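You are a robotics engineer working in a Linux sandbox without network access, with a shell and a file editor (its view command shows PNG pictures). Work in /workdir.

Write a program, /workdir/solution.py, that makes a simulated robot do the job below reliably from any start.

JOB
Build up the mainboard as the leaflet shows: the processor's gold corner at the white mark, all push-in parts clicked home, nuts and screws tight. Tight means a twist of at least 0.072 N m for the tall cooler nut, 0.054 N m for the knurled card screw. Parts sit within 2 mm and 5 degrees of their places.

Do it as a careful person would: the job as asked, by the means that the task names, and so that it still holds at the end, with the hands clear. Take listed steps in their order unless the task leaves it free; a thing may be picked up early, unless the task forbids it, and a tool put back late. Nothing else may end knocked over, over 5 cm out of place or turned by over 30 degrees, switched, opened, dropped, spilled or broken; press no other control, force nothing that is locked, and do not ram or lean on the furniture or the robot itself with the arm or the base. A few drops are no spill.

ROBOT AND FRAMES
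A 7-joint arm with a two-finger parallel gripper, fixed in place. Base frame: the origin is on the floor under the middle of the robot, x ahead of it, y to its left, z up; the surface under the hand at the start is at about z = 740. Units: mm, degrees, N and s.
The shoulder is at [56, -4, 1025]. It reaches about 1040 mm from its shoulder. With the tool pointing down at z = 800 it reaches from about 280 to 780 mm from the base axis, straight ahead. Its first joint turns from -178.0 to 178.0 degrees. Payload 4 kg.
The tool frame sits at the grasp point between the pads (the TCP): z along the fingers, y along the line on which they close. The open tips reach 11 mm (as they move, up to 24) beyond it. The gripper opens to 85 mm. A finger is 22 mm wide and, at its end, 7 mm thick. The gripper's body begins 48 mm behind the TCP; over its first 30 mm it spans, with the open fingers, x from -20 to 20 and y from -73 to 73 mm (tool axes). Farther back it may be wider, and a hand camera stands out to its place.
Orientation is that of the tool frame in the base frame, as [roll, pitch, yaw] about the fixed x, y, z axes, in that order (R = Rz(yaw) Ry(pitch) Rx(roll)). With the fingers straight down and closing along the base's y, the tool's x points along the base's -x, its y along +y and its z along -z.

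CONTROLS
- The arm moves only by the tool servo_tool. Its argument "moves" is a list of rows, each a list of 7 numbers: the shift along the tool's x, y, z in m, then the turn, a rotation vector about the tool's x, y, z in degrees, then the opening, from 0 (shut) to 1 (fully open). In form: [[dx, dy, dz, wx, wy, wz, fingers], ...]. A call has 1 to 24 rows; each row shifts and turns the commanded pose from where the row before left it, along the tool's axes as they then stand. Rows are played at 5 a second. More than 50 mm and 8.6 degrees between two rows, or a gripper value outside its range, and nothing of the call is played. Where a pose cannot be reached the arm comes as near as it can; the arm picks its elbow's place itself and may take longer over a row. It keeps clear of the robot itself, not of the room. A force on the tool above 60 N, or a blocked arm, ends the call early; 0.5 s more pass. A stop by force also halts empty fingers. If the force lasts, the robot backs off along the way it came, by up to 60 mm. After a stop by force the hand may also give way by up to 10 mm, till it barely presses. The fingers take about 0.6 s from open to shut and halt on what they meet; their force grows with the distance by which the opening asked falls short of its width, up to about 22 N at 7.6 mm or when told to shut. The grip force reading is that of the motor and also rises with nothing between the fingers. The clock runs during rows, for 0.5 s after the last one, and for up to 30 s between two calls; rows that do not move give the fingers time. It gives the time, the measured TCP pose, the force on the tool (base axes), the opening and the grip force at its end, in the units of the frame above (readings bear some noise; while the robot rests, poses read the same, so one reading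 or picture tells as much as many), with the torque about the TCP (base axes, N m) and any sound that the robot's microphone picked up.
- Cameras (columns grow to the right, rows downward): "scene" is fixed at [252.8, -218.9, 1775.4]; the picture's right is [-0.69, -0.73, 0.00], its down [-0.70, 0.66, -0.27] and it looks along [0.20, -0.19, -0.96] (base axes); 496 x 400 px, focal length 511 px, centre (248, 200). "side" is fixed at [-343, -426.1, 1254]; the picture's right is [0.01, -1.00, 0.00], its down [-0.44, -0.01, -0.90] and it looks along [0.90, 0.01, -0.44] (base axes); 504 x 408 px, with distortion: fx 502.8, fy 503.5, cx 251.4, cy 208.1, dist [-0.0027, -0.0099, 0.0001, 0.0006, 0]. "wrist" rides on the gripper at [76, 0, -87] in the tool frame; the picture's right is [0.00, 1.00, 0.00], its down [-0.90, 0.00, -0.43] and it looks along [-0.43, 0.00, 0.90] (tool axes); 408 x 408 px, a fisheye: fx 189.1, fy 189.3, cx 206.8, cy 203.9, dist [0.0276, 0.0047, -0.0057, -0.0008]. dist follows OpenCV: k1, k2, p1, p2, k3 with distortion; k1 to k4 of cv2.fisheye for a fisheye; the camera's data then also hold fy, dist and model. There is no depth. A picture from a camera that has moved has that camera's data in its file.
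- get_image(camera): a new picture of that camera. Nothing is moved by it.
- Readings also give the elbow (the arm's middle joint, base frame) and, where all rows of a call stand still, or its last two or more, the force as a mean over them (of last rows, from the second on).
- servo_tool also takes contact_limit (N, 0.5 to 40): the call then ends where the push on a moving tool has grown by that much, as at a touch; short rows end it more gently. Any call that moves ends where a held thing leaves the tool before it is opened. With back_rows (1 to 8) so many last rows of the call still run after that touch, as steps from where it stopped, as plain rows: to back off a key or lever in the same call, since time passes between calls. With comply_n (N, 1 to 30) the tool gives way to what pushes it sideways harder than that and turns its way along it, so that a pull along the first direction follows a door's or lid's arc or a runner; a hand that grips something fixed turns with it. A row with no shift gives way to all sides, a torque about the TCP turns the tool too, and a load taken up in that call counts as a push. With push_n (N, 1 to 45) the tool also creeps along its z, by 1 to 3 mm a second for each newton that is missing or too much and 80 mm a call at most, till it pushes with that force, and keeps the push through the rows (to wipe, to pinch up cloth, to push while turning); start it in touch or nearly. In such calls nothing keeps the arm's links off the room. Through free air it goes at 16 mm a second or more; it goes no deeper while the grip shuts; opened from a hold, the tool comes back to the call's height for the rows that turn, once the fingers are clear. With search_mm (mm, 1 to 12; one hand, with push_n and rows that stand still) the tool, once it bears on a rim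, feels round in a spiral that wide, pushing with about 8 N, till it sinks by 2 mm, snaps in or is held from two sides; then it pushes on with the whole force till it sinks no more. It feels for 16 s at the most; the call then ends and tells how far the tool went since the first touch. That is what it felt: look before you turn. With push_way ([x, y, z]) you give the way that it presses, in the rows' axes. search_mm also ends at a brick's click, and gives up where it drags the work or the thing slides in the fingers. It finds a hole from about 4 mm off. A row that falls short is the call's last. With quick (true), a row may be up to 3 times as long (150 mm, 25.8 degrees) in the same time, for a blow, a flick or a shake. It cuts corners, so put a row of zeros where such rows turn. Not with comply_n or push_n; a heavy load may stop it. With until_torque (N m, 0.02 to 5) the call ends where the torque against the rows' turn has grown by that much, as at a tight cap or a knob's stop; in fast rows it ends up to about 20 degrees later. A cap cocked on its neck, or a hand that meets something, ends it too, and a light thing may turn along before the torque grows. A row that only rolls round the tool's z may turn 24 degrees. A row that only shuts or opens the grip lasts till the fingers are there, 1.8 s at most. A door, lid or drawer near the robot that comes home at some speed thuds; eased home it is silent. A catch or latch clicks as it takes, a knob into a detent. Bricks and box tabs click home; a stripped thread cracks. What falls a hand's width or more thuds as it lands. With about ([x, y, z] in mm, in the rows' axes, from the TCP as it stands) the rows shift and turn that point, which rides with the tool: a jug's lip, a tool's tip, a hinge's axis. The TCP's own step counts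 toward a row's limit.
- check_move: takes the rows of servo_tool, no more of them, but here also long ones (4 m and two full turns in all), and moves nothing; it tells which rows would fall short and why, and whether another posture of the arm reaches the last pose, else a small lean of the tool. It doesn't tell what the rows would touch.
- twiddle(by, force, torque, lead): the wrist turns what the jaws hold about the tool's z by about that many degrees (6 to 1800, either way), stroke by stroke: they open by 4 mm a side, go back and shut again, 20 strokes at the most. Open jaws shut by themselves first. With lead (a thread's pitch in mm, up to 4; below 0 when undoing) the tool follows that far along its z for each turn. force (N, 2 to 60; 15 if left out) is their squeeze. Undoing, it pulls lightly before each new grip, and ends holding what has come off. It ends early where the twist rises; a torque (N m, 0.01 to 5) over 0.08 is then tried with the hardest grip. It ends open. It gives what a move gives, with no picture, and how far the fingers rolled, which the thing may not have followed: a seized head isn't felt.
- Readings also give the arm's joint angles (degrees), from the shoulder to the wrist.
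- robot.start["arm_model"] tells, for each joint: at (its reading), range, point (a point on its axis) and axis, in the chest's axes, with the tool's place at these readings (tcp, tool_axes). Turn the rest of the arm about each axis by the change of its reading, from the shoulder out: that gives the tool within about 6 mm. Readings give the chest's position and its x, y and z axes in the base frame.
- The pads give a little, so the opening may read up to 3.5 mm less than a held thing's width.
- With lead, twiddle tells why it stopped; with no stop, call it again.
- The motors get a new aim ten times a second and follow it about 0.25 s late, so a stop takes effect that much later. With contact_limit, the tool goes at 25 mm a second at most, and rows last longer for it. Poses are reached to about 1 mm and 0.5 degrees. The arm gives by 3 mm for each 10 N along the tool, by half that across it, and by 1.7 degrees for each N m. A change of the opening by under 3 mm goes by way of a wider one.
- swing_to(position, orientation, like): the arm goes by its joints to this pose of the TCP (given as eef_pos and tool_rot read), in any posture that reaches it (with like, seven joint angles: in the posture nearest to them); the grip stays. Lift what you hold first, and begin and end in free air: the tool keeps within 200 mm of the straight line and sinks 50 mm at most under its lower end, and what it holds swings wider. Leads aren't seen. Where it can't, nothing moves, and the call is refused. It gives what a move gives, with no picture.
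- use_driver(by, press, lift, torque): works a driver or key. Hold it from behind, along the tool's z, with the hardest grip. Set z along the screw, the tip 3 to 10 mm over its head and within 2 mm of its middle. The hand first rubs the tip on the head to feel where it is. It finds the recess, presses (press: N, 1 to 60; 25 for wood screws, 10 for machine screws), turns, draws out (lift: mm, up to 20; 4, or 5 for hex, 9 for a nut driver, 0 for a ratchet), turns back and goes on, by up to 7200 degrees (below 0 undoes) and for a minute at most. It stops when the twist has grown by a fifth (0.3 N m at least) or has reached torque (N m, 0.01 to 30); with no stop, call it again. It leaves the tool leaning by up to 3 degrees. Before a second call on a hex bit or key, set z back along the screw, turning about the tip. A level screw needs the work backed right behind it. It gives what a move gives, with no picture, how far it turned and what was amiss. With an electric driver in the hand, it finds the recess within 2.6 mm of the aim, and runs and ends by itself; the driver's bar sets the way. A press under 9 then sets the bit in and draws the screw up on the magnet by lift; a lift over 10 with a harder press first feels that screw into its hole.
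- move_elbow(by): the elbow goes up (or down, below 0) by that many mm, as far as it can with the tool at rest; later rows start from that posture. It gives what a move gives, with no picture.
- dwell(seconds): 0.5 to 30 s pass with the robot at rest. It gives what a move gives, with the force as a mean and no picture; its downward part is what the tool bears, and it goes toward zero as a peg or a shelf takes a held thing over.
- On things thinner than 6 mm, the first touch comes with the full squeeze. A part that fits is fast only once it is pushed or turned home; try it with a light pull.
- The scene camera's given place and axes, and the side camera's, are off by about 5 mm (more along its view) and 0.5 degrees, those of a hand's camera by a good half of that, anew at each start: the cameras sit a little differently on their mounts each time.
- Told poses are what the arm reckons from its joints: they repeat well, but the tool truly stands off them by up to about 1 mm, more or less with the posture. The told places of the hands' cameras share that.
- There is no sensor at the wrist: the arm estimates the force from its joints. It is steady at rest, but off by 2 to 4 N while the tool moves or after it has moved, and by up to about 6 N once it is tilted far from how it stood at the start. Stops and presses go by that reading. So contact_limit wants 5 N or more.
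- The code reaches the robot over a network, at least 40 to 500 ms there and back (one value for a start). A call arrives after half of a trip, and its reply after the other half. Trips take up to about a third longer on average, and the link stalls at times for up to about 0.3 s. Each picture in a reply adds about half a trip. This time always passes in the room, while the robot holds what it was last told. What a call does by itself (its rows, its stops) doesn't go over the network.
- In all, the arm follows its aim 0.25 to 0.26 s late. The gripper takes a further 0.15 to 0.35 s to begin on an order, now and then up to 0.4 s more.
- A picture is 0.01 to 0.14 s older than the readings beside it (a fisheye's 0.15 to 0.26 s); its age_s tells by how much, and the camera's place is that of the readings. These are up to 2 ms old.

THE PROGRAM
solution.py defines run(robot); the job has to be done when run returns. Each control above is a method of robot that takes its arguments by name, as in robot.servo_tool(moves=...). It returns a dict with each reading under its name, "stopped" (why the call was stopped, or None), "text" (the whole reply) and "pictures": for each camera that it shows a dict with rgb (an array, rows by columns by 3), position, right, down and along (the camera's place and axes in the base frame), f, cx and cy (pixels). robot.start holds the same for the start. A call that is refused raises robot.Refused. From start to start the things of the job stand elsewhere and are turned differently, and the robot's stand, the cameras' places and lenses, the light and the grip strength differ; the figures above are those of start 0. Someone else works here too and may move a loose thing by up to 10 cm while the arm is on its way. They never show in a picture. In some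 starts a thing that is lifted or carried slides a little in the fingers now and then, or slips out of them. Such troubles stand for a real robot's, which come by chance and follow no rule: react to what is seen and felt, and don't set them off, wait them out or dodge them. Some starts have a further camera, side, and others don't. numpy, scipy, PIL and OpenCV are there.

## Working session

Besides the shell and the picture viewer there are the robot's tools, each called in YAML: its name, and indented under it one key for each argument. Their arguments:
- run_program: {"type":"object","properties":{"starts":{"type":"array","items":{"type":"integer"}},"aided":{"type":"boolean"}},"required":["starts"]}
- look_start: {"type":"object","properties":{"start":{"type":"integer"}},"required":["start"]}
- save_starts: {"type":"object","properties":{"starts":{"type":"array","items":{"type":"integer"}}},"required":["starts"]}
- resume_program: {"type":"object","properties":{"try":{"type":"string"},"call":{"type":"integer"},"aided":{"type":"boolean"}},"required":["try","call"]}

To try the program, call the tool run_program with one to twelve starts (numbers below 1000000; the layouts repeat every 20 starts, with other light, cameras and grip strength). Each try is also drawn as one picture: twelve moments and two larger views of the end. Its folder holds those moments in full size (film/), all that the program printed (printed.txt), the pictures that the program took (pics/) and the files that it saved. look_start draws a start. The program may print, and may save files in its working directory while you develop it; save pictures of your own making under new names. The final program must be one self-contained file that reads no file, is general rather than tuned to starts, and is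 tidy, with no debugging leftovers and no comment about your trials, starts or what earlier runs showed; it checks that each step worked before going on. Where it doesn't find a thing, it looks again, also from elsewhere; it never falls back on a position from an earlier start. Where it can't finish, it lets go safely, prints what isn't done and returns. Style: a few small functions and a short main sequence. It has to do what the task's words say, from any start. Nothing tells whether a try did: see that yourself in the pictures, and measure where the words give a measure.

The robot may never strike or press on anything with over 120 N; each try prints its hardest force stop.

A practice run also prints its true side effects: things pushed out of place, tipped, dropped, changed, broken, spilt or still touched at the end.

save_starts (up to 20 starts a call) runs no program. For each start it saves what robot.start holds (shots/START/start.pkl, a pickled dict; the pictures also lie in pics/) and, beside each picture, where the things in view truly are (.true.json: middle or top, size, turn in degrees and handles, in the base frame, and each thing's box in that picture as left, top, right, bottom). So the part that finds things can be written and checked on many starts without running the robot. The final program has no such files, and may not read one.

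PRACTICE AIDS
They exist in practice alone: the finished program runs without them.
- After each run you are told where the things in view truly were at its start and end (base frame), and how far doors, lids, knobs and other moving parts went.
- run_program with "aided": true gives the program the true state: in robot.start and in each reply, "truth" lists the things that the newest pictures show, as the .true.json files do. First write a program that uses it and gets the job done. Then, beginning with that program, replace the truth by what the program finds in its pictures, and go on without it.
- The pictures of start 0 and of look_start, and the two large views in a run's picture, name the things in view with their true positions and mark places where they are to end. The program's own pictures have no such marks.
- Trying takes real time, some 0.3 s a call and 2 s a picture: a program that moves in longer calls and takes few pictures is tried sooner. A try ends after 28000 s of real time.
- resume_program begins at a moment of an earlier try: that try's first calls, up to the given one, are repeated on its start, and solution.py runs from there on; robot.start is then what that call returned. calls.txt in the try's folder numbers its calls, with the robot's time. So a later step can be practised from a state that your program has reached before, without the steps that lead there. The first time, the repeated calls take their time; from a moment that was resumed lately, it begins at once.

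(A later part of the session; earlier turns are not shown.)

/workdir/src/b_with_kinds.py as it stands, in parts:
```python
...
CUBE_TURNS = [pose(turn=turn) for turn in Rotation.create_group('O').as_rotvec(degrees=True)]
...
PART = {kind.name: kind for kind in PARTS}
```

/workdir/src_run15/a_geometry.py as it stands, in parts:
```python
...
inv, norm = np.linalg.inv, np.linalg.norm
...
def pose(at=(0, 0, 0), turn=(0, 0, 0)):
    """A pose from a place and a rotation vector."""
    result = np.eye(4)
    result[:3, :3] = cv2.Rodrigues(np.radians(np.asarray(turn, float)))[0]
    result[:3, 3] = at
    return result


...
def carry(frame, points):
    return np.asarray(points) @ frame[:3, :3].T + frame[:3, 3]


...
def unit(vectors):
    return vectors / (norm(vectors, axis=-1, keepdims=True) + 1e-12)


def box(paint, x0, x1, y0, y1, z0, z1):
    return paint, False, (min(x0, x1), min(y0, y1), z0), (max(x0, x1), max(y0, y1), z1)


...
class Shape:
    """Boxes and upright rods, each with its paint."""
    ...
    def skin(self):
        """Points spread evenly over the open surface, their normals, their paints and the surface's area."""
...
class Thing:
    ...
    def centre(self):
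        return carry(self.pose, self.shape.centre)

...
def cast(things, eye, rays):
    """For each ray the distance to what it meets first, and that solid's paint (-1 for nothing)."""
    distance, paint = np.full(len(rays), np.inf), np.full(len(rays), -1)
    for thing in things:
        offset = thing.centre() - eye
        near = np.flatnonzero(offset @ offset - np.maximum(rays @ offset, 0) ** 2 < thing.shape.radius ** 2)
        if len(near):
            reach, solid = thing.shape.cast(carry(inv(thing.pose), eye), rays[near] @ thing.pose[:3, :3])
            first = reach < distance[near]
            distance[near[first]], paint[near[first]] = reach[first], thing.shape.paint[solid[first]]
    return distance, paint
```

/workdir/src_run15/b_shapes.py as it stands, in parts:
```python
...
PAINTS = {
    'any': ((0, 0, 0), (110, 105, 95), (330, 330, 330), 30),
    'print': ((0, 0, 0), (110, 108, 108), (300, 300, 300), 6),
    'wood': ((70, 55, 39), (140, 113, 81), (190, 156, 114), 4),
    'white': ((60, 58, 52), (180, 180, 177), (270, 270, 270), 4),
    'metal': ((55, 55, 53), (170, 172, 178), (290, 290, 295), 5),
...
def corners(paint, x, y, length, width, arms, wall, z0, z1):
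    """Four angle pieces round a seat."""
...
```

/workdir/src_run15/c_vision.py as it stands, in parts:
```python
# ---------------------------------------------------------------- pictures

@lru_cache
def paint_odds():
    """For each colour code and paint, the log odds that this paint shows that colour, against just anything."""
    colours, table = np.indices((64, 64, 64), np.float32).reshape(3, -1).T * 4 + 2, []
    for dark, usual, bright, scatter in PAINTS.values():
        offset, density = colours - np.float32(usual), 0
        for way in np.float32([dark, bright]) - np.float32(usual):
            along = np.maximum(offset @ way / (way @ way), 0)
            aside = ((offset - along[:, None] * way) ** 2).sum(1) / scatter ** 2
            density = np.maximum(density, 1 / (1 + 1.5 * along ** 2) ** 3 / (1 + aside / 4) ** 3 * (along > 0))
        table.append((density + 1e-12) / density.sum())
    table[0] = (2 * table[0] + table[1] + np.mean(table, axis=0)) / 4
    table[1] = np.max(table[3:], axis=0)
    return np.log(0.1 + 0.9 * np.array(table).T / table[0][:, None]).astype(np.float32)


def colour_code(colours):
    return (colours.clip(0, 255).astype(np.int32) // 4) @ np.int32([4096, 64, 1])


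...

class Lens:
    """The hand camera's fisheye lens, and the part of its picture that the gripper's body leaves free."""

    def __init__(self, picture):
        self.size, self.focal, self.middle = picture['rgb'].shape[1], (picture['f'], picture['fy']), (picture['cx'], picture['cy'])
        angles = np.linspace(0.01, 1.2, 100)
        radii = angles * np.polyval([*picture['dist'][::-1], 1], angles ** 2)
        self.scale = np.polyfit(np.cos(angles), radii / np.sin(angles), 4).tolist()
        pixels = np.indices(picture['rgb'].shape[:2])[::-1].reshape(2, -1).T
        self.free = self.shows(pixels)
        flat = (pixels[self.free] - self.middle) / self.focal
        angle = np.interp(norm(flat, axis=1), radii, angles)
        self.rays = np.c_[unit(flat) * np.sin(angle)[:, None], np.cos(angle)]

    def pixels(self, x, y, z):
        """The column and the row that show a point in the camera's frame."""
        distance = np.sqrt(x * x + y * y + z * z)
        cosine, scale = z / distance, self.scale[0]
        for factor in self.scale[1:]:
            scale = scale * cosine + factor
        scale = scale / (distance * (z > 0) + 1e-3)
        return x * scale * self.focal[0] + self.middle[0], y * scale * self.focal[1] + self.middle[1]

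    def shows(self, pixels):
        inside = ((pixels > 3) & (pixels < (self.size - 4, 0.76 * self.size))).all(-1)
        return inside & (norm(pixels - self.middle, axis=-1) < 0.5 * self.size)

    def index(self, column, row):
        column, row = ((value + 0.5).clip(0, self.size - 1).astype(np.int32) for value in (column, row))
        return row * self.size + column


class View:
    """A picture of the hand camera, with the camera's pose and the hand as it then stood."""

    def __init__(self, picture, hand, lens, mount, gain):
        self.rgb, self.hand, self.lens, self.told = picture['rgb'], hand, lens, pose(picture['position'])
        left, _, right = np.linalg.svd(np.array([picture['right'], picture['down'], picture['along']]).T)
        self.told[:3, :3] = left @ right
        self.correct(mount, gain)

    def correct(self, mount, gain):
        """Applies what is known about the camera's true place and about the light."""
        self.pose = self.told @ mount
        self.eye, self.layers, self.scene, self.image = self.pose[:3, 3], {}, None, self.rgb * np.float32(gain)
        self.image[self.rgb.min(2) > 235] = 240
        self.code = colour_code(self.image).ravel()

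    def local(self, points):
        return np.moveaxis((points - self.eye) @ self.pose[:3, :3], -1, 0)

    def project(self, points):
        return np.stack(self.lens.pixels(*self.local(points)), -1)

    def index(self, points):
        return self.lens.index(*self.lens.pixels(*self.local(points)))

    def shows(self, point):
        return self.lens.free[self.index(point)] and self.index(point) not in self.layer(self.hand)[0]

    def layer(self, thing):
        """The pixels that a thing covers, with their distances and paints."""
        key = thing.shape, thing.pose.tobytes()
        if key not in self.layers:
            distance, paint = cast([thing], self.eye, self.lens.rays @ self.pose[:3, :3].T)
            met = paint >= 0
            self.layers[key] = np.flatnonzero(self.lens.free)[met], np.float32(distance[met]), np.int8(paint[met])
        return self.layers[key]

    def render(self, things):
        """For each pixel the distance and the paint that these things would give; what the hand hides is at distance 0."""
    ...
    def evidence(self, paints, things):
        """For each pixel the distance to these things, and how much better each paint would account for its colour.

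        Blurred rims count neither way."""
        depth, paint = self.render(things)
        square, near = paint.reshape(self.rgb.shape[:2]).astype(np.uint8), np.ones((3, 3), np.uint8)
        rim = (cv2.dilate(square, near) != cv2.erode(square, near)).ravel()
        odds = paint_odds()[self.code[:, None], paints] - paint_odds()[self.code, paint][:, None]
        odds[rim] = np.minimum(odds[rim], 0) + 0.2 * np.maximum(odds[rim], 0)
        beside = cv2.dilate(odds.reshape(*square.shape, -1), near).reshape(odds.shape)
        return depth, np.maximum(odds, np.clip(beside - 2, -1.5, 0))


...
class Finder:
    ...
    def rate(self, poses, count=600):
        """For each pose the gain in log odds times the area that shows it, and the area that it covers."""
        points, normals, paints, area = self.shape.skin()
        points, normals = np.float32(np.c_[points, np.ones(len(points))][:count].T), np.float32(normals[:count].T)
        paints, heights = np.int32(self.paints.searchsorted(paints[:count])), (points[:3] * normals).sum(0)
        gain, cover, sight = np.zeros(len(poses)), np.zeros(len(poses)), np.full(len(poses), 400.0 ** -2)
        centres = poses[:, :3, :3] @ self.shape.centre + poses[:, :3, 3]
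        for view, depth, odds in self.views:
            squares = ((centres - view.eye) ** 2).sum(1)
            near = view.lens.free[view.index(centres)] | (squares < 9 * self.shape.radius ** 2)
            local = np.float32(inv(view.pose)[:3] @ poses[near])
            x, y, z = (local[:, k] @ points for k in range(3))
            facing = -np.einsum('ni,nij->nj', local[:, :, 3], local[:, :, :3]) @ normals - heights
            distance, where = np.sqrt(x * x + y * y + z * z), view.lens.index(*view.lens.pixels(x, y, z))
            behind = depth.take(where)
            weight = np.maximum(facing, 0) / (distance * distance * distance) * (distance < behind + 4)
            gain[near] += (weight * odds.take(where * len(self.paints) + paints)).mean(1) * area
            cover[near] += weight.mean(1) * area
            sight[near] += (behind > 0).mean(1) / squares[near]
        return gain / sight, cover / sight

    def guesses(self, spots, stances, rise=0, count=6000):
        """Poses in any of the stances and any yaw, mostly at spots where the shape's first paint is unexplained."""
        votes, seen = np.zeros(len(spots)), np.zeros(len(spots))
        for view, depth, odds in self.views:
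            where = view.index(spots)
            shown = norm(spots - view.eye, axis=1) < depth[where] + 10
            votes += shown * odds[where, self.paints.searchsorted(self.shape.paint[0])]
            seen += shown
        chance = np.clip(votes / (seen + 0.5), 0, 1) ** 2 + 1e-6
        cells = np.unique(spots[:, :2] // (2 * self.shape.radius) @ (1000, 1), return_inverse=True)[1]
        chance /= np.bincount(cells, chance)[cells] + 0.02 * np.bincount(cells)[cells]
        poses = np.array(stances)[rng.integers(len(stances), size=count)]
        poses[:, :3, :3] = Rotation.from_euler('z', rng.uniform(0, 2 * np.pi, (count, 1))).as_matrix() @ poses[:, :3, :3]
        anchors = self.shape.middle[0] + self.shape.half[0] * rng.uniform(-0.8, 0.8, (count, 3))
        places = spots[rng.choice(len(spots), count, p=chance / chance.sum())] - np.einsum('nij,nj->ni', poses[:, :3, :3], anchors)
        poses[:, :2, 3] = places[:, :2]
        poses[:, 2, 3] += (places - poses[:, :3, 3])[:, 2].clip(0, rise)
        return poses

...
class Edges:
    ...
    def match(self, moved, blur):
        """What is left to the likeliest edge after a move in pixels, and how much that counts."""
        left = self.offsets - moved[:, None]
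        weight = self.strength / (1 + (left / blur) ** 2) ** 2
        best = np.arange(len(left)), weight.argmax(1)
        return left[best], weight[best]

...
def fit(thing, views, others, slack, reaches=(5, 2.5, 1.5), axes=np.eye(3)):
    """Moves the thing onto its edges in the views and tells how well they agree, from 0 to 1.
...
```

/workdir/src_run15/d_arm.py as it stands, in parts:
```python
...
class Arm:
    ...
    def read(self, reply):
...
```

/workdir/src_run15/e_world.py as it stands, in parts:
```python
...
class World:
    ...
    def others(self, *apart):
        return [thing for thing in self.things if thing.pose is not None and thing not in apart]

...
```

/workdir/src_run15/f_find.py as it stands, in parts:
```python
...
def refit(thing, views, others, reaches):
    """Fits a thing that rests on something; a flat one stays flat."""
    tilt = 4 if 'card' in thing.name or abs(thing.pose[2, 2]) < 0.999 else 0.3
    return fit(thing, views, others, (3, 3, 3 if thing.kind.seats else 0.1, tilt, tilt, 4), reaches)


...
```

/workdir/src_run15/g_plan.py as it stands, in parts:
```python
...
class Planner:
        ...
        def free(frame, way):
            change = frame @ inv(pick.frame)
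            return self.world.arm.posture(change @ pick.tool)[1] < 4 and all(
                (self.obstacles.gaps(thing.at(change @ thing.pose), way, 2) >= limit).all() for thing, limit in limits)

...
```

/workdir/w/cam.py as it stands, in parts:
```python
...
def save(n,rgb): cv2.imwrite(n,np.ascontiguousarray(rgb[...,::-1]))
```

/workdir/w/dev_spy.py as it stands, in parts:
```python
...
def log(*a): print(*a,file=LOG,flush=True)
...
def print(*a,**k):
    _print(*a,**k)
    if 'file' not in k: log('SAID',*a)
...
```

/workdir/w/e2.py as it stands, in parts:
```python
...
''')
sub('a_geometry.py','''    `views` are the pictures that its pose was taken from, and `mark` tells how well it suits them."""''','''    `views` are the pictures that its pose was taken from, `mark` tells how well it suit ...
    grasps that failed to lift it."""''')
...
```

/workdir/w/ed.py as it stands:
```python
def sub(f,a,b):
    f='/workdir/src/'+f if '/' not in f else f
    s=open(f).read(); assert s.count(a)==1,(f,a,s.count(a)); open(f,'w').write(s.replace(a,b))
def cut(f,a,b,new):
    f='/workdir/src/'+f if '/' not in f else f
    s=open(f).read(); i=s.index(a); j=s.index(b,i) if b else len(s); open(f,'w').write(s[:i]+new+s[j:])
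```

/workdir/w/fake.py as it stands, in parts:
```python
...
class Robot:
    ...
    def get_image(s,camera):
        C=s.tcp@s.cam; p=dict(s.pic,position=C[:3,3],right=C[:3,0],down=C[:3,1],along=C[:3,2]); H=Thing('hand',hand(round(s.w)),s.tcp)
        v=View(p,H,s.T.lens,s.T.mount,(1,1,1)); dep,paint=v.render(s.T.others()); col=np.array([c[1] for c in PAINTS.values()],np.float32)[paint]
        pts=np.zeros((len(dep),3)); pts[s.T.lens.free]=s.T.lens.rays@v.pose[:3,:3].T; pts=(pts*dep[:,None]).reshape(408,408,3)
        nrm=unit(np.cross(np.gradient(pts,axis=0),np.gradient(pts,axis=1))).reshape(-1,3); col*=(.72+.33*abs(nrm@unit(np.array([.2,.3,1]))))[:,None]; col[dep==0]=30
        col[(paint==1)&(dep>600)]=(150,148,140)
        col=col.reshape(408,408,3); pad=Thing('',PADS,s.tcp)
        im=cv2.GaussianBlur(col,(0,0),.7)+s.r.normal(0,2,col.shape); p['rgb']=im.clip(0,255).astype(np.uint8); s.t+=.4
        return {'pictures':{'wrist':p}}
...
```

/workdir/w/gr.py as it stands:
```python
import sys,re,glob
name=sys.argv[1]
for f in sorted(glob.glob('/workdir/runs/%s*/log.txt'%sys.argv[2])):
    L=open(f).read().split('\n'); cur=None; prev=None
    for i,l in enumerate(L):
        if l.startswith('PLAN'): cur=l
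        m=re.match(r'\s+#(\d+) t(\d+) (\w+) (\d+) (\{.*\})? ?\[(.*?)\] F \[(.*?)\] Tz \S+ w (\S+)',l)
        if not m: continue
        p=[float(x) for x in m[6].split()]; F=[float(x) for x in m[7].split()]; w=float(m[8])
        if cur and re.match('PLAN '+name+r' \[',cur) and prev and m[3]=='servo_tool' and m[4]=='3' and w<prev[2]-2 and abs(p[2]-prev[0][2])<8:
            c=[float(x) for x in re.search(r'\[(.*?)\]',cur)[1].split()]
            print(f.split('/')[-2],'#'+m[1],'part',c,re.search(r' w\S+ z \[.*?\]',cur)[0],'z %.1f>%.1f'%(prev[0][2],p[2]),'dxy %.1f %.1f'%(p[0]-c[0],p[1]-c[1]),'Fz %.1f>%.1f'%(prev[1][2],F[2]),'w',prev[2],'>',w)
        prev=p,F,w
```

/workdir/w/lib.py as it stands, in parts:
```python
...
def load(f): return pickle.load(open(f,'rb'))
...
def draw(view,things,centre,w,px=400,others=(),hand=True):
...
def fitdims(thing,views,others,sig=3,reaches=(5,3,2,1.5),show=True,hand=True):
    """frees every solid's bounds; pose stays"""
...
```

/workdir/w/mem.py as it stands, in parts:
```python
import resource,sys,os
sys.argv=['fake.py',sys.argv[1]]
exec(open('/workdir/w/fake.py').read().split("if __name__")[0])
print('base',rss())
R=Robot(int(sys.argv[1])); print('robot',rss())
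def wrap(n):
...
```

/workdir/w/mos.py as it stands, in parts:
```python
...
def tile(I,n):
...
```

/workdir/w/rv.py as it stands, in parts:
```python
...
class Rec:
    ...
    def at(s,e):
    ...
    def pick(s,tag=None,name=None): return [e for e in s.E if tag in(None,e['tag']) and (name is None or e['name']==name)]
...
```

```bash
cd /workdir; cat > w/in2.py <<'E'
import sys,re,glob
for f in sorted(glob.glob('/workdir/runs/%s*/log.txt'%sys.argv[2])):
    L=open(f).read().split('\n')
    for i,l in enumerate(L):
        if re.match('INSTALL ('+sys.argv[1]+') ',l):
            g=re.findall(r'\[(.*?)\]',l); s=[float(x) for x in g[0].split()]; out=[]
            for k in L[i+1:i+12]:
                if not k.startswith('   #'): out.append(k[:14]); break
                m=re.match(r'\s+#(\d+) t(\d+) (\w+) (\d+) (\{.*\})? ?\[(.*?)\] F \[(.*?)\] Tz \S+ w (\S+)',k)
                if m and m[5] and "15}" not in m[5]:
                    p=[float(x)-y for x,y in zip(m[6].split(),s)]; out.append(('S' if 'search' in m[5] else 'P' if 'push' in m[5] else 'T')+'(%.1f %.1f %.1f)'%tuple(p)+'F%.0f'%float(m[7].split()[2])+''.join(' '+x for x in re.findall('snap|pop',k)))
            print(f.split('/')[-2][9:],l[8:12],s,g[1] if len(g)>1 else '',' '.join(out))
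E
python3 w/in2.py "coin cell" 01; python3 w/in2.py "beeper|regulator sink|chipset sink|memory card|processor sink|nut|fan|network card|graphics card|screw" 015_start9
```

```text
40 coin [-101.4, -104.3, 39.7] 0.09, 0.0, -1.0 T(0.7 0.0 -1.6)F1 snap DONE coin cell
41 coin [-97.2, -104.4, 38.5] -0.0, 0.0, -1.0 T(-0.1 0.1 -0.9)F3 snap DONE coin cell
43 coin [-101.2, -104.1, 41.7] 0.09, 0.0, -1.0 T(1.4 -0.2 -2.0)F3 S(1.4 0.0 -2.8)F0 snap DONE coin cell
46 coin [-95.3, -104.0, 38.7] -0.08, -0.0, -1.0 T(-0.9 -0.3 -0.6)F2 snap DONE coin cell
49 coin [-98.1, -103.6, 38.8] 0.03, 0.0, -1.0 T(0.7 -0.3 -1.3)F1 snap DONE coin cell
50 coin [-96.9, -104.0, 39.7] 0.01, 0.0, -1.0 T(0.8 0.2 -1.6)F1 snap DONE coin cell
55 coin [-100.2, -106.8, 35.4] 0.11, -0.0, -0.99 T(-0.6 0.3 1.4)F0 snap DONE coin cell
82 coin [-98.8, -104.3, 39.6] 0.01, 0.0, -1.0 T(0.0 0.3 0.4)F-0 S(0.3 0.1 -1.6)F0 snap entered True
92 coin [-97.3, -104.3, 38.8] 0.0, 0.0, -1.0 T(-0.3 0.2 -1.4)F3 snap entered True
95 coin [-97.4, -104.2, 38.5] 0.0, 0.0, -1.0 T(0.1 0.4 1.8)F1 S(-8.2 0.0 1.9)F8 entered False
95 coin [-94.8, -104.0, 38.5] -0.08, -0.0, -1.0 T(-0.3 -0.2 3.5)F2 S(0.7 0.1 2.0)F7 entered False
95 coin [-94.2, -103.4, 38.6] -0.1, -0.0, -1.0 T(-0.9 -0.5 1.5)F-1 S(-2.2 -0.7 -0.1)F3 P(-2.1 -1.0 -1.1)F10 entered True
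98 coin [-94.6, -103.9, 40.2] -0.13, -0.0, -0.99 T(-0.8 0.1 -1.1)F3 snap entered True
92 beep [-48.5, -103.3, 45.3] 0.03, -0.03, -1.0 T(0.6 -0.1 -0.4)F1 snap entered True
92 regu [53.3, 80.2, 47.1] 0.0, -0.0, -1.0 T(-0.5 -0.2 -1.6)F1 snap entered True
92 chip [-75.0, -62.1, 41.8] -0.0, 0.0, -1.0 T(-0.4 0.0 -1.3)F1 snap entered True
92 memo [45.3, -41.9, 52.9] 0.0, 0.01, -1.0 T(-0.2 -0.2 9.7)F1 S(-0.5 0.1 -0.9)F2 snap entered True
92 memo [45.2, -62.2, 52.4] 0.01, 0.01, -1.0 T(-0.8 0.0 9.7)F1 S(-0.4 0.4 -0.9)F2 snap entered True
92 memo [42.7, -81.7, 54.5] 0.22, -0.0, -0.98 T(-0.5 0.0 8.1)F0 S(0.0 0.1 -1.1)F0 snap entered True
92 proc [53.7, 27.8, 54.7] -0.01, 0.0, -1.0 T(0.9 -0.2 -0.2)F-1 entered True
92 nut  [-4.5, 27.9, 80.5] 0.0, 0.01, -1.0 T(0.8 -0.1 3.5)F2 S(0.6 0.1 1.8)F10 entered True
92 nut  [108.9, 27.8, 80.6] -0.02, 0.0, -1.0 T(-0.5 0.2 3.4)F2 S(-0.5 -0.3 3.0)F2 entered True
92 fan  [53.1, 28.1, 78.2] 0.02, 0.0, -1.0 T(0.0 0.2 -1.5)F0 snap entered True
92 netw [-108.4, 69.6, 90.6] 0.0, 0.24, -0.97 T(-0.1 0.0 1.4)F4 S(-0.1 -1.6 0.0)F3 snap entered True
92 grap [-47.4, 58.4, 89.5] -0.0, -0.02, -1.0 T(0.0 0.8 1.9)F3 S(-0.3 -0.9 0.4)F1 snap entered True
92 scre [-115.1, 138.0, 114.8] 0.01, 0.01, -1.0 T(-0.1 -1.0 5.3)F2 S(-0.2 -1.5 5.0)F1 entered True
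92 scre [-54.3, 138.6, 114.8] 0.01, 0.0, -1.0 T(0.5 0.7 7.6)F3 S(-1.0 -1.9 4.6)F1 entered True
95 beep [-51.6, -105.4, 47.0] 0.38, 0.16, -0.91 T(-0.3 -0.3 0.8)F-0 S(-0.2 0.0 -0.5)F1 snap entered True
98 beep [-48.9, -102.9, 45.2] 0.03, -0.03, -1.0 T(0.4 -0.2 0.0)F1 S(0.1 -0.3 -1.2)F2 snap entered True
98 regu [49.5, 80.1, 48.6] 0.2, 0.0, -0.98 T(-0.1 0.1 -1.1)F1 snap entered True
98 chip [-76.2, -62.0, 42.8] -0.02, 0.0, -1.0 T(0.4 0.1 -0.5)F-2 snap entered True
98 memo [45.9, -41.8, 53.3] -0.01, -0.0, -1.0 T(0.0 -0.3 6.5)F-3 S(-0.4 0.7 3.3)F10 P(-0.3 1.2 -1.2)F25 snap entered True
98 memo [45.8, -61.5, 52.9] 0.0, -0.01, -1.0 T(-0.1 0.0 9.3)F-0 S(-0.3 0.1 -0.5)F1 snap entered True
98 memo [45.4, -81.9, 52.8] -0.0, -0.0, -1.0 T(0.3 -0.1 6.8)F-2 S(-0.2 -0.7 2.9)F11 P(-0.1 -0.6 -1.6)F24 snap entered True
98 proc [52.0, 28.2, 54.3] 0.01, -0.0, -1.0 T(0.4 0.5 0.4)F2 entered True
98 nut  [-3.6, 28.1, 79.5] -0.0, -0.0, -1.0 T(-0.1 0.2 3.6)F3 S(-0.4 0.0 1.9)F11 entered True
98 nut  [108.2, 27.9, 79.8] 0.01, 0.0, -1.0 T(-0.6 0.3 3.0)F3 S(-0.7 -0.2 2.6)F2 entered True
98 fan  [51.2, 28.1, 78.0] 0.03, 0.0, -1.0 T(-0.3 0.8 -1.4)F2 snap entered True
98 netw [-108.2, 69.8, 90.8] -0.01, 0.24, -0.97 T(-0.6 -1.4 0.9)F2 snap entered True
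98 grap [-48.0, 59.1, 88.8] -0.01, -0.02, -1.0 T(0.4 0.1 1.7)F1 S(0.2 -0.9 0.5)F1 snap entered True
98 scre [-116.5, 138.0, 115.5] 0.01, 0.0, -1.0 T(-0.2 -1.2 5.4)F3 S(-0.1 -1.6 4.9)F2 entered True
98 scre [-54.9, 138.0, 114.9] 0.02, 0.0, -1.0 T(0.1 -0.9 4.9)F2 S(0.0 -1.2 4.5)F1 entered True
```

```bash
cd /workdir
cd w; python3 - <<'E'
from ed import *
sub('a_geometry.py','''        near = np.flatnonzero(offset @ offset - np.maximum(rays @ offset, 0) ** 2 < thing.shape.radius ** 2)
        if len(near):
''','''        aimed = np.flatnonzero(offset @ offset - np.maximum(rays @ offset, 0) ** 2 < thing.shape.radius ** 2)
        for near in np.array_split(aimed, len(aimed) * len(thing.shape.rod) // 100000 + 1) if len(aimed) else ():
''')
cut('c_vision.py','class Lens:','    def pixels(self','''class Lens:
    """The hand camera's fisheye lens, and the rows of its picture that the gripper's body leaves free."""

    def __init__(self, picture):
        self.focal, self.middle = (picture['f'], picture['fy']), (picture['cx'], picture['cy'])
        self.size = picture['rgb'].shape[1], round(0.77 * picture['rgb'].shape[0])
        angles = np.linspace(0.01, 1.2, 100)
        radii = angles * np.polyval([*picture['dist'][::-1], 1], angles ** 2)
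        self.scale = np.polyfit(np.cos(angles), radii / np.sin(angles), 4).tolist()
        pixels = np.indices(self.size).T.reshape(-1, 2)
        self.free = ((pixels > 3) & (pixels < np.subtract(self.size, 4))).all(1) & (norm(pixels - self.middle, axis=1) < self.size[0] / 2)
        flat = (pixels[self.free] - self.middle) / self.focal
        angle = np.interp(norm(flat, axis=1), radii, angles)
        self.rays = np.c_[unit(flat) * np.sin(angle)[:, None], np.cos(angle)]

''')
cut('c_vision.py','    def shows(self, pixels)','class View','''    def index(self, column, row):
        column, row = ((value + 0.5).clip(0, size - 1).astype(np.int32) for value, size in zip((column, row), self.size))
        return row * self.size[0] + column


''')
sub('c_vision.py',"self.rgb, self.hand, self.lens, self.told = picture['rgb'], hand","self.rgb, self.hand, self.lens, self.told = picture['rgb'][:lens.size[1]].copy(), hand")
cut('c_vision.py','        self.pose = self.told @ mount','    def local','''        self.pose, self.gain, self.layers, self.scene = self.told @ mount, np.float32(gain), {}, None
        self.eye, self.rgb[self.rgb.min(2) > 235] = self.pose[:3, 3], 240 / np.maximum(self.gain / min(self.gain), 0.95)
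        self.code = colour_code(self.rgb * self.gain).ravel()

    def sample(self, pixels):
        pixels = pixels.astype(np.float32)
        return cv2.remap(self.rgb, pixels[..., 0], pixels[..., 1], cv2.INTER_CUBIC, borderMode=cv2.BORDER_REPLICATE) * self.gain

''')
E
grep -n "gain" ../runs/015_start92/log.txt | head -2; python3 - <<'E'
import pickle,glob
for f in sorted(glob.glob('/workdir/runs/015*/rec.pkl')): print(pickle.load(open(f,'rb'))['gain'])
E
```

```text
167:SAID the part slipped out of the hand; looking again
346:SAID there is no place to put the regulator sink down; looking again
[0.91503268 0.91869919 0.94186047]
[0.86419753 0.91869919 1.03846154]
[0.86956522 0.9338843  1.05194805]
[0.8974359  0.96581197 1.03846154]
[0.59574468 0.66470588 0.77884615]
[0.92105263 0.92622951 0.95294118]
```

```bash
cd /workdir/w; export OMP_NUM_THREADS=1 OPENBLAS_NUM_THREADS=1; python3 - <<'E'
from ed import *
cut('c_vision.py','        self.pose, self.gain, self.layers','    def local','''        self.pose, self.layers, self.scene = self.told @ mount, {}, None
        self.eye, self.image = self.pose[:3, 3], np.uint8((self.rgb * np.float32(gain)).round().clip(0, 255))
        self.image[self.rgb.min(2) > 235] = 240
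        self.code = colour_code(self.image).ravel()

''')
sub('c_vision.py',"borderMode=cv2.BORDER_REPLICATE)\n","borderMode=cv2.BORDER_REPLICATE).astype(np.float32)\n")
sub('c_vision.py',"np.flatnonzero(self.lens.free)[met], np.float32(distance[met]), np.int8(paint[met])","np.int32(np.flatnonzero(self.lens.free)[met]), np.float16(distance[met].clip(0, 1e4)), np.int8(paint[met])")
sub('c_vision.py',"return depth, np.maximum(odds, np.clip(beside - 2, -1.5, 0))","return depth, np.int8(ODDS_STEPS * np.maximum(odds, np.clip(beside - 2, -1.5, 0)).clip(-12, 12))")
sub('c_vision.py',"        return gain / sight, cover / sight","        return gain / sight / ODDS_STEPS, cover / sight")
sub('c_vision.py',"self.paints.searchsorted(self.shape.paint[0])]\n","self.paints.searchsorted(self.shape.paint[0])] / ODDS_STEPS\n")
sub('c_vision.py',"# ---------------------------------------------------------------- pictures\n\n","# ---------------------------------------------------------------- pictures\n\nODDS_STEPS = 10\n\n\n")
sub('c_vision.py',"    table[0] = (2 * table[0]","    table[0] = (2 * table[0]")
E
python3 - <<'E'
from lib import *
import resource
print(resource.getrusage(0).ru_maxrss//1024); t=paint_odds(); print(resource.getrusage(0).ru_maxrss//1024,t.max(),t.dtype)
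E
time timeout 500 python3 mem.py 17 | awk 'NR<7||NR%5==0{print} END{print}'
```

```text
96
159 4.0534973 float32
base (97, 97, 375)
robot (193, 193, 498)
robot (193, 193, 498)Traceback (most recent call last):
  File "/workdir/w/mem.py", line 13, in <module>
    w=lib.World(R); lib.look_round(w)
                    ~~~~~~~~~~~~~~^^^
  File "/workdir/src/f_find.py", line 157, in look_round
    views = [find_board(world), *survey(world)]
             ~~~~~~~~~~^^^^^^^
  File "/workdir/w/mem.py", line 10, in g
    r=f(*a,**k); print(n,rss(),flush=True); return r
  File "/workdir/src/e_world.py", line 110, in find_board
    view = world.look(carry(spin(Z, yaw), (540, 0, world.level)) + arm.shoulder * (X + Y), yaw, 420)
  File "/workdir/src/e_world.py", line 79, in look
    return self.snap()
           ~~~~~~~~~^^
  File "/workdir/src/e_world.py", line 69, in snap
    picture = self.arm.robot.get_image(camera='wrist')['pictures']['wrist']
              ~~~~~~~~~~~~~~~~~~~~~~~~^^^^^^^^^^^^^^^^
  File "<string>", line 99, in get_image
ValueError: cannot reshape array of size 384336 into shape (408,408,3)

real	0m2.927s
user	0m2.812s
sys	0m0.083s
```

```bash
cd /workdir/w; export OMP_NUM_THREADS=1 OPENBLAS_NUM_THREADS=1; sed -i 's/reshape(408,408,3)/reshape(-1,408,3)/g; s/p\[.rgb.\]=im.clip(0,255).astype(np.uint8)/p["rgb"]=np.pad(im.clip(0,255).astype(np.uint8),((0,408-len(im)),(0,0),(0,0)))/' fake.py; time timeout 500 python3 mem.py 17 | awk 'NR<7||NR%5==0{print} END{print}'; cat sv.py data.py s1.py s5.py
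```

```text
base (97, 97, 375)
robot (193, 193, 498)
find_board (222, 222, 524)
calibrate (222, 222, 596)
measure_table (222, 222, 596)
search (226, 226, 600)
search (205, 234, 579)
search (236, 248, 610)
search (224, 278, 597)
search (241, 278, 614)
take_stock (298, 367, 672)
from lib import *
import os
RUN={n:glob.glob(f'/workdir/runs/0[01][09]_start{ {0:20,6:26}.get(n,n)}/survey.pkl')[0] for n in range(20)}
def tcp_of(r):
    T=pose(r['eef_pos']); T[:3,:3]=Rotation.from_euler('xyz',r['tool_rot'],degrees=True).as_matrix(); return T
def loadsv(n):
    shots,bp=load(RUN[n]); w=World(Fake(n)); w.gain=guess_gain(shots[0][0]['rgb']); w.board.pose=bp
    return w,[View(p,Thing('hand',hand(round(r['grip_width'])),tcp_of(r)),w.lens,w.mount,w.gain) for p,r in shots]
def calsv(n):
    w,V=loadsv(n); w.mount,w.board.pose=load('/workdir/w/cal20.pkl')[n]; w.level=w.board.pose[2,3]; measure_table(w,V[:11])
    w.gain=white_balance(V[3:11],[w.board,w.table])
    for v in V: v.correct(w.mount,w.gain)
    return w,V
def topdown(w,V,x0=-520,x1=520,y0=-280,y1=330,s=.75,z=0):
    u,v=np.meshgrid(np.arange(x0,x1,1/s),np.arange(y1,y0,-1/s)); Xp=carry(w.board.pose,np.dstack([u,v,0*u+z]))
    A=0;W=1e-30
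    for view in V:
        px=view.project(Xp); dep=view.render([])[0][view.lens.index(px)]>1000; d=Xp-view.eye; c=abs(d[...,2])/norm(d,axis=2)
        wt=dep*c**60; A=A+sample(view.image,px)*wt[...,None]; W=W+wt
    return (255*(A/W[...,None]/255).clip(0,1)**.8).astype(np.uint8)
NAMES={'long memory card':'memory card','processor heat sink':'processor sink','small cooler fan':'fan','long regulator heat sink':'regulator sink','square chipset heat sink':'chipset sink','tall cooler nut':'nut','knurled card screw':'screw'}
KIND={k.name:k for k in FURNITURE+PARTS}
def refs(n): return [Thing(k.name,k.shape,p,k) for a,p,q in load('/workdir/w/ref.pkl')[n] for k in [KIND[NAMES.get(a,a)]]]
"""all recorded surveys: Data(key) -> w (uncalibrated), V (views), n (layout), tags"""
from bench import *
import sv
KEYS=['013_start%d'%n for n in range(60,72)]+['014_start%d'%n for n in range(72,80)]+RUNS+['sv%d'%n for n in range(20)]
class Data:
    def __init__(s,key,cal=True):
        s.key=key; s.tags={}
        if key[:2]=='sv':
            s.n=int(key[2:]); s.w,s.V=sv.loadsv(s.n); s.truth=None
        else:
            s.n=int(key.split('start')[1])%20; R=Rec(key); s.w=w=R.w; w.mount=np.eye(4); s.R=R
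            e=R.pick('stock'); m=len(e[0]['shots']) if e else len(R.d['shots'])
            first=R.d['shots'][0][0]; w.gain=guess_gain(cv2.imdecode(first['rgb'],1)); s.V=[R.view(i) for i in range(m)]
            if not e: s.tags=dict(R.E[-1]['tags'])
            w.board.pose=None
        if cal:
            c=load('/workdir/w/cal52.pkl')[key]; w=s.w; w.mount,w.board.pose,w.gain=c['mount'],c['board'],c['gain']; w.level=w.board.pose[2,3]
            w.table.shape=Shape(('wood',False,*c['table']),step=20); w.table.pose=c['tablepose']; w.leaflet.pose=c['leaflet']
            for v in s.V: v.correct(w.mount,w.gain)
    def true(s):
        R=sv.refs(s.n); out={}
        for t in [*s.w.furniture.values(),*s.w.parts]:
            r=next(r for r in R if r.name==t.name); R.remove(r); out[t]=r.pose
        return out
def first_board(w,view):
    spots=w.spots(w.arm.shoulder,900); finder=Finder(BOARD,[view],[])
    w.board.pose=finder.climb(finder.guesses(spots,[pose(w.level*Z)]),(30,30,0,0,0,15))[0]; return fit(w.board,[view],[],(10,10,5,.5,.5,3))
"""stock benchmark: python3 s1.py FROM TO [seed]"""
from data import *
import lib
from multiprocessing import Pool
def err(t,true):
    if t.pose is None: return 999
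    if t.shape.rod.all(): return norm(carry(t.pose,t.shape.marks)-carry(true,t.shape.marks),axis=1).max()
    rep=90 if t.name=='chipset sink' else t.kind.repeat
    return min(gap_between(t.shape,t.pose@spin(Z,a),true) for a in np.arange(0,360,rep))
def go(key):
    D=Data(key); w=D.w; T=D.true(); lib.rng=np.random.default_rng(int(sys.argv[3]) if len(sys.argv)>3 else 0); t0=time.time(); looks=[]
    def look_closely(thing):
        d,i=min((norm(carry(T[p],p.shape.centre)-thing.centre()),i) for i,p in enumerate(w.parts) if ('close',i) in D.tags) if D.tags else (99,0)
        looks.append(thing.name[:3]+'?'*int(d>30))
        return [D.V[k] for k in D.tags['close',i]] if d<30 else []
    w.look_closely=look_closely
    lib.look_over_board=lambda world:(looks.append('BOARD'),[D.V[v[0]] for k,v in D.tags.items() if k[0]=='board'])[1]
    try: find_furniture(w,D.V[:15] if D.tags else D.V[:11]); take_stock(w,D.V[:15] if D.tags else D.V[:11])
    except Trouble as e: looks.append(str(e))
    out=[]; conf=[]
    for i,p in enumerate(w.parts):
        if D.tags.get(('hover',i)):
            j=D.tags['hover',i][0]; q=min((q for q in w.parts if q.name==p.name),key=lambda q:err(q,T[p])); b,st=q.pose,q.state
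            if q.state=='loose':
                lib.bed_down(w,q); b=q.pose; vv=q.views; res=[]
                for a in range(4):
                    q.pose=pose(carry(spin(Z,a*90+20),(12+15*a,0,0)))@b; res.append((confirm(w,q,[D.V[j]]),q.info))
                q.pose=b
            else: res=[]
            ok=confirm(w,q,[D.V[j]]); b2=q.pose; info=q.info; confirm(w,q,[D.V[j]])
            conf.append((q.name,ok,info,gap_between(q.shape,b,b2),gap_between(q.shape,b2,q.pose),err(q,T[p]),res))
    pickle.dump(conf,open(f'/tmp/conf_{key}.pkl','wb'))
    for t in T:
        e=min(err(t,T[o]) for o in T if o.name==t.name)
        if e>3 and t.state!='home': out.append(f'{t.name[:7]}:{e:.0f}(m{1000*t.mark:.0f})')
    pickle.dump([(t.name,t.pose,t.mark,getattr(t,'info',0),min(err(t,T[o]) for o in T if o.name==t.name)) for t in T],open(f'/tmp/stock_{key}.pkl','wb'))
    return f'{key[-2:]} {time.time()-t0:.0f}s '+' '.join(out)+'   | '+' '.join(l for l in looks if len(l)>3)+f' ({len(looks)})'
if __name__=='__main__':
    keys=KEYS[int(sys.argv[1]):int(sys.argv[2])]
    with Pool(2,maxtasksperchild=1) as p:
        for r in p.imap(go,keys): print(r,flush=True)
from data import *
M={}
for f in sorted(glob.glob('/tmp/stock_*.pkl')):
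    for name,p,m,info,e in load(f):
        if m: M.setdefault(name,[]).append((m,e,f[-6:-4],info))
for name,L in M.items():
    L.sort(); print(name,'median %.0f'%(1000*L[len(L)//2][0]),' '.join(f'{k}:{1000*m:.0f}'+(f'E{e:.0f}' if e>3 else '') for m,e,k,i in L[:5]))

M={}
for f in sorted(glob.glob('/tmp/conf_*.pkl')):
    if '68' in f: continue
    for c in load(f): M.setdefault(c[0],[]).append((f[-6:-4],*c))
for name,L in M.items():
    I=np.array([c[3] for c in L]); F=[(c[0],np.round(r[1],2)) for c in L for r in c[7] if r[0]]
    print(name,'q',np.sort(I[:,0])[:3],'g',np.sort(I[:,1])[:3],'moved',np.sort([c[4] for c in L])[-3:],'again',np.sort([c[5] for c in L])[-2:],'NO',[c[0] for c in L if not c[2]],'falsepos',len(F),F[:3])
real	1m1.819s
user	1m0.304s
sys	0m1.056s
```

```bash
cd /workdir/w; export OMP_NUM_THREADS=1 OPENBLAS_NUM_THREADS=1; cat > t3.py <<'E'
from rv import *
def rect(v,F,x0,x1,y0,y1,s=4):
    u,t=np.meshgrid(np.arange(x0,x1,1/s),np.arange(y1,y0,-1/s))
    im=(255*(sample(v.image,v.project(carry(F,np.dstack([u,t,0*u]))))/255).clip(0,1)**.6).astype(np.uint8)
    for x in range(int(np.ceil(x0/10))*10,int(x1),10): im[-6:,int((x-x0)*s)]=(255,255,0)
    for y in range(int(np.ceil(y0/10))*10,int(y1),10): im[min(int((y1-y)*s),len(im)-1),:6]=(255,255,0)
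    return im
if __name__=='__main__':
    R=Rec('start98'); ims=[]
    e=R.pick('again','graphics card')[0]; w,t,V=R.at(e)
    t.shape=Shape(*[(list(PAINTS)[p],r,l,h) if i!=6 else box('black',-147,-81.7,.8,12,18,57) for i,(p,r,l,h) in enumerate(zip(t.shape.paint,t.shape.rod,t.shape.low,t.shape.high))],step=2)
    for k in range(2):
        fit(t,V[-2:]+V[:3],w.others(t),(3,3,3,3,3,3)); t2=fitdims(t,V,w.others(t),show=k); t.shape=t2.shape
    for v in V[-2:]: ims.append(rect(v,t.pose@pose((0,12,0),(90,0,0)),-160,0,0,80,3.5))
    for run in ('start92','start82'):
        R=Rec(run); e=R.pick('stock')[0]; w,_,V=R.at(e); t=[p for p in w.parts if p.name=='graphics card'][0]; print(run,t.pose[2])
        ims.append(rect(near(V,t.centre(),1)[0],t.pose@pose((0,12,0),(90,0,0)),-160,0,0,80,3.5))
    im=np.vstack([np.hstack(ims[:2]),np.hstack(ims[2:])])
    R=Rec('start82'); e=R.pick('again','regulator sink')[0]; w,t,V=R.at(e); a=rect(V[-2],t.pose@pose((0,7*np.sign(t.pose[2,1]),0),(90,0,0)),-40,40,-5,30,7)
    e=R.pick('confirm','processor')[0]; w,t,V=R.at(e); b=rect(V[0],t.pose@pose((0,0,4.8)),-20,20,-20,15,7)
    e=R.pick('confirm','chipset sink') or Rec('start92').pick('confirm','chipset sink'); R=Rec('start92'); w,t,V=R.at(e[0]); c=rect(V[0],t.pose@pose((0,0,16.5)),-20,20,-20,15,7)
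    save('t.png',np.vstack([im,np.hstack([a,b,c])]))
E
python3 t3.py
```

```text
graphics card q 0.43
  0 red  -149.7 -0.6 | -0.9 -0.9 | 9.8 63.9
  1 gold  -131.1 -46.9 | 0.6 0.6 | -0.1 5.2
  2 red  -131.5? -46.7 | 0.1? 0.1? | 5.1? 10.0?
  3 chrome  0.6 0.7 | -6.5? 16.8? | 10.5 74.2?
  4 metal  -0.3? 17.6? | -1.8? 12.3? | 71.5? 74.1?
  5 wood rod 8.1? 13.9? | 3.1? 8.9? | 73.5? 73.6?
  6 black  -147.9 -82.1 | 0.4? 10.3 | 23.3 60.8
  7 blue  -13.8 0.4 | 0.3? 11.4? | 24.4 53.9
start92 [ -0.02  -0.63   0.78 752.99]
start82 [  0.05  -1.    -0.02 780.13]
```

View /workdir/w/t.png

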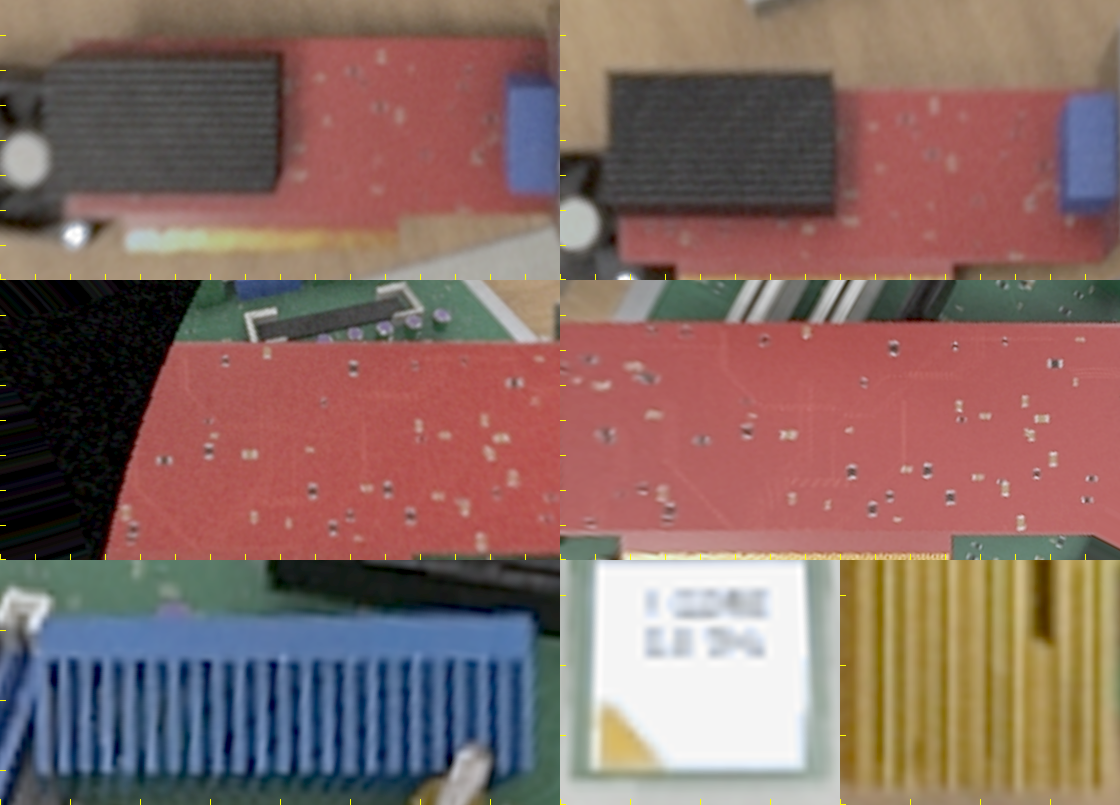

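```bash
cd /workdir/w; export OMP_NUM_THREADS=1 OPENBLAS_NUM_THREADS=1; for n in "graphics card" "network card" "chipset sink" "fan" "processor sink"; do python3 gr.py "$n" 01 | awk '{for(i=1;i<=NF;i++) if($i ~ /^w[0-9]/) printf "%s>%s ", $i, $NF}'; echo "($n)"; done; cat > t4.py <<'E'
from t3 import *
ims=[]
for run in ('start92','start98'):
    R=Rec(run)
    for name in ('chipset sink','processor sink','fan','regulator sink'):
        e=R.pick('stock')[0]; w,_,V=R.at(e); t=[p for p in w.parts if p.name==name][0]
        ims+=[draw(v,[],t.centre(),t.shape.radius*2.1,200) for v in near(V,t.centre(),2)]
save('t.png',tile(ims,8))
E
python3 t4.py
```

```text
w12.8>12.8 w64.0>63.9 w1.6>1.5 w64.5>64.0 w64.5>64.1 w64.5>64.0 w64.5>64.0 w12.8>12.8 w1.6>1.6 w58.9>60.8 w64.5>0.0 w64.5>0.0 w64.5>0.0 w64.0>42.8 w64.0>46.4 w64.5>63.6 w64.5>0.0 w58.9>60.8 w1.6>0.0 w64.5>64.1 w64.5>64.1 w1.6>0.0 w1.6>0.0 w1.6>0.0 w1.6>0.0 w49.0>54.7 w64.5>64.1 w64.5>63.9 w64.5>64.1 w53.3>52.8 w64.5>64.0 w1.6>1.5 w64.5>64.0 w49.0>38.4 w49.0>38.4 w49.0>37.9 w49.0>37.9 w64.0>63.6 w1.6>1.7 (graphics card)
w16.1>16.1 w16.1>16.1 w16.1>16.1 w16.1>16.1 w16.1>16.1 w16.1>16.1 w16.1>16.1 w16.1>16.0 w1.6>1.5 w16.1>16.5 w1.6>1.7 w16.1>16.0 w1.6>1.5 w64.5>64.0 w1.6>1.6 w64.0>63.6 w54.5>53.9 w1.6>1.7 w16.1>16.0 w1.6>1.5 w54.5>54.0 w16.1>16.1 w1.6>1.7 w16.1>16.0 (network card)
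w35.0>34.8 w35.0>35.3 (chipset sink)
w49.4>50.0 w49.4>49.9 w49.4>49.9 w49.4>49.9 w49.4>50.0 w49.4>49.9 (fan)
w52.0>52.1 w52.0>52.0 w52.0>52.1 w52.0>0.0 w52.0>51.9 w52.0>52.1 w52.0>52.1 (processor sink)
```

View /workdir/w/t.png

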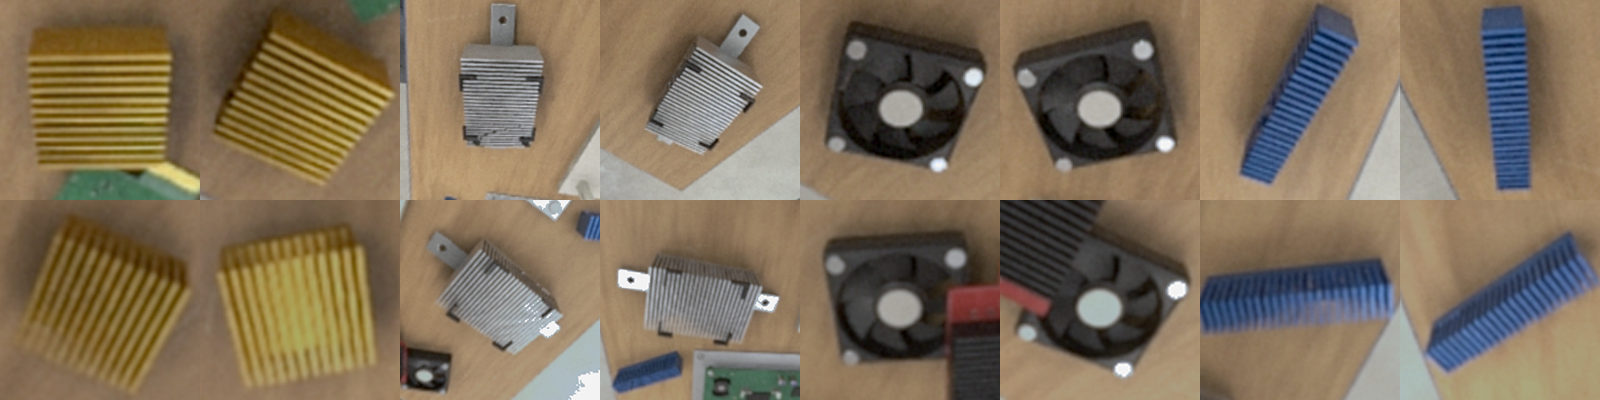

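```bash
cd /workdir/w; export OMP_NUM_THREADS=1 OPENBLAS_NUM_THREADS=1; cat > t5.py <<'E'
from rv import *
from multiprocessing import Pool
def fin_score(sink, views, others, tau=.05):
    shape=sink.shape
    points, normals = shape.skin()[:2]
    inner = (abs(points - shape.middle[0]) < shape.half[0] - 2.5 + 2.6 * abs(normals)).all(1)
    points, normals = points[inner], normals[inner]
    ribbed = (points[:, 2] > 6) & (normals[:, 0] == 0)
    triples = carry(sink.pose, points[:, None] + 1.55 * np.vstack([0*X,np.eye(3), -np.eye(3)]))
    gain=total=0
    for view in views:
        rays=view.eye-triples[:,0]; distance=norm(rays,axis=1)
        weight=np.maximum((unit(rays)*(normals@sink.pose[:3,:3].T)).sum(1)-.3,0)*(distance<np.minimum(view.render(others)[0][view.index(triples[:,0])]+3,230))
        grey=sample(view.image,view.project(triples)).sum(2)
        stripes=abs(2*grey[:,:1]-grey[:,1:4]-grey[:,4:])/(grey.mean(1,keepdims=True)*4+60)*(normals==0)
        gain+=weight@(ribbed*(2*stripes[:,0]-tau)-stripes.max(1)); total+=weight@(stripes.max(1)+tau/2)
    return gain/(total+1e-9),total
def go(run):
    R=Rec(run); out=[]
    for e in R.pick('stock')[:1]+R.pick('again','regulator sink')[:2]:
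      w,_,V=R.at(e)
      for name in ('regulator sink','chipset sink','processor sink') if e['tag']=='stock' else ('regulator sink',):
        t=[p for p in w.parts if p.name==name][0]; vs=sorted(V,key=lambda view: norm(view.eye - t.centre()) + 500 * (not view.shows(t.centre())))[:4]
        mid=pose(t.shape.middle[0]); res={}
        for turn in CUBE_TURNS:
            if not np.allclose(abs(turn[:3,:3])@t.shape.half[0],t.shape.half[0],.6 if name[0]=='r' else .1): continue
            f=t.pose@mid@turn@inv(mid); f[2,3]+=carry(t.pose,t.shape.corners[0])[:,2].min()-carry(f,t.shape.corners[0])[:,2].min()
            key=(tuple((f[:3,2]*1.3).round().astype(int)) if abs(f[2,2])<.7 else int(np.sign(f[2,2])), int(abs(turn[0,0])+.5))
            if key in res: continue
            q=t.at(f); m=refit(q,vs,w.others(t),(8,4,2,1.5)); res[key]=(m,fin_score(q,vs,w.others(t))[0])
        out.append(name[:3]+' '+' '.join(f"{'U' if k[0]==1 else 'D' if k[0]==-1 else 's'}{k[1]}:{100*m:.0f}/{100*s:.0f}" for k,(m,s) in sorted(res.items(),key=lambda a:-a[1][1])))
    return run+' '+' | '.join(out)
if __name__=='__main__':
    with Pool(2,maxtasksperchild=1) as p:
        for r in p.imap(go,['start%d'%n for n in (81,82,92,95,98,99,72,73,74,75,76,77,78,79)]): print(r)
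E
python3 t5.py
```

```text
start81 reg U1:34/48 s1:26/25 s1:26/5 D1:34/-63 | chi U0:42/63 D0:42/-84 D1:42/-89 U1:42/-92 | pro U1:37/52 D1:18/-85
start82 reg U1:43/62 s1:30/37 s1:30/23 D1:43/-61 | chi U1:51/77 D1:51/-88 U0:51/-90 D0:51/-93 | pro U1:44/77 D1:22/-92 | reg s1:48/69 U1:38/58 s1:48/21 D1:38/-83 | reg D1:49/-21 s1:19/-83 s1:19/-96 U1:49/-153
start92 reg U1:44/63 s1:28/53 s1:27/15 D1:44/-70 | chi U0:47/72 D0:47/-89 D1:47/-92 U1:47/-93 | pro U1:39/57 D1:21/-75 | reg U1:45/58 s1:22/37 s1:22/1 D1:47/-86
start95 reg U1:32/63 s1:21/46 s1:21/27 D1:31/-73 | chi U1:51/61 D1:51/-85 D0:51/-88 U0:51/-92 | pro U1:43/62 D1:24/-89 | reg U1:48/57 s1:31/25 s1:31/-1 D1:49/-86 | reg U1:42/53 s1:26/28 s1:26/-1 D1:42/-85
start98 reg U1:28/39 s1:15/27 s1:16/-3 D1:28/-67 | chi U1:48/58 D1:48/-84 D0:48/-85 U0:48/-98 | pro U1:29/31 D1:16/-70 | reg U1:30/19 s1:18/8 s1:20/-21 D1:30/-65
start99 reg U1:24/28 s1:23/26 s1:23/-4 D1:24/-45 | chi D1:33/0 U1:33/0 U0:33/0 D0:33/0 | pro U1:32/27 D1:19/-72
start72 
start73 
start74 
start75 
start76 
start77 
start78 
start79 
```

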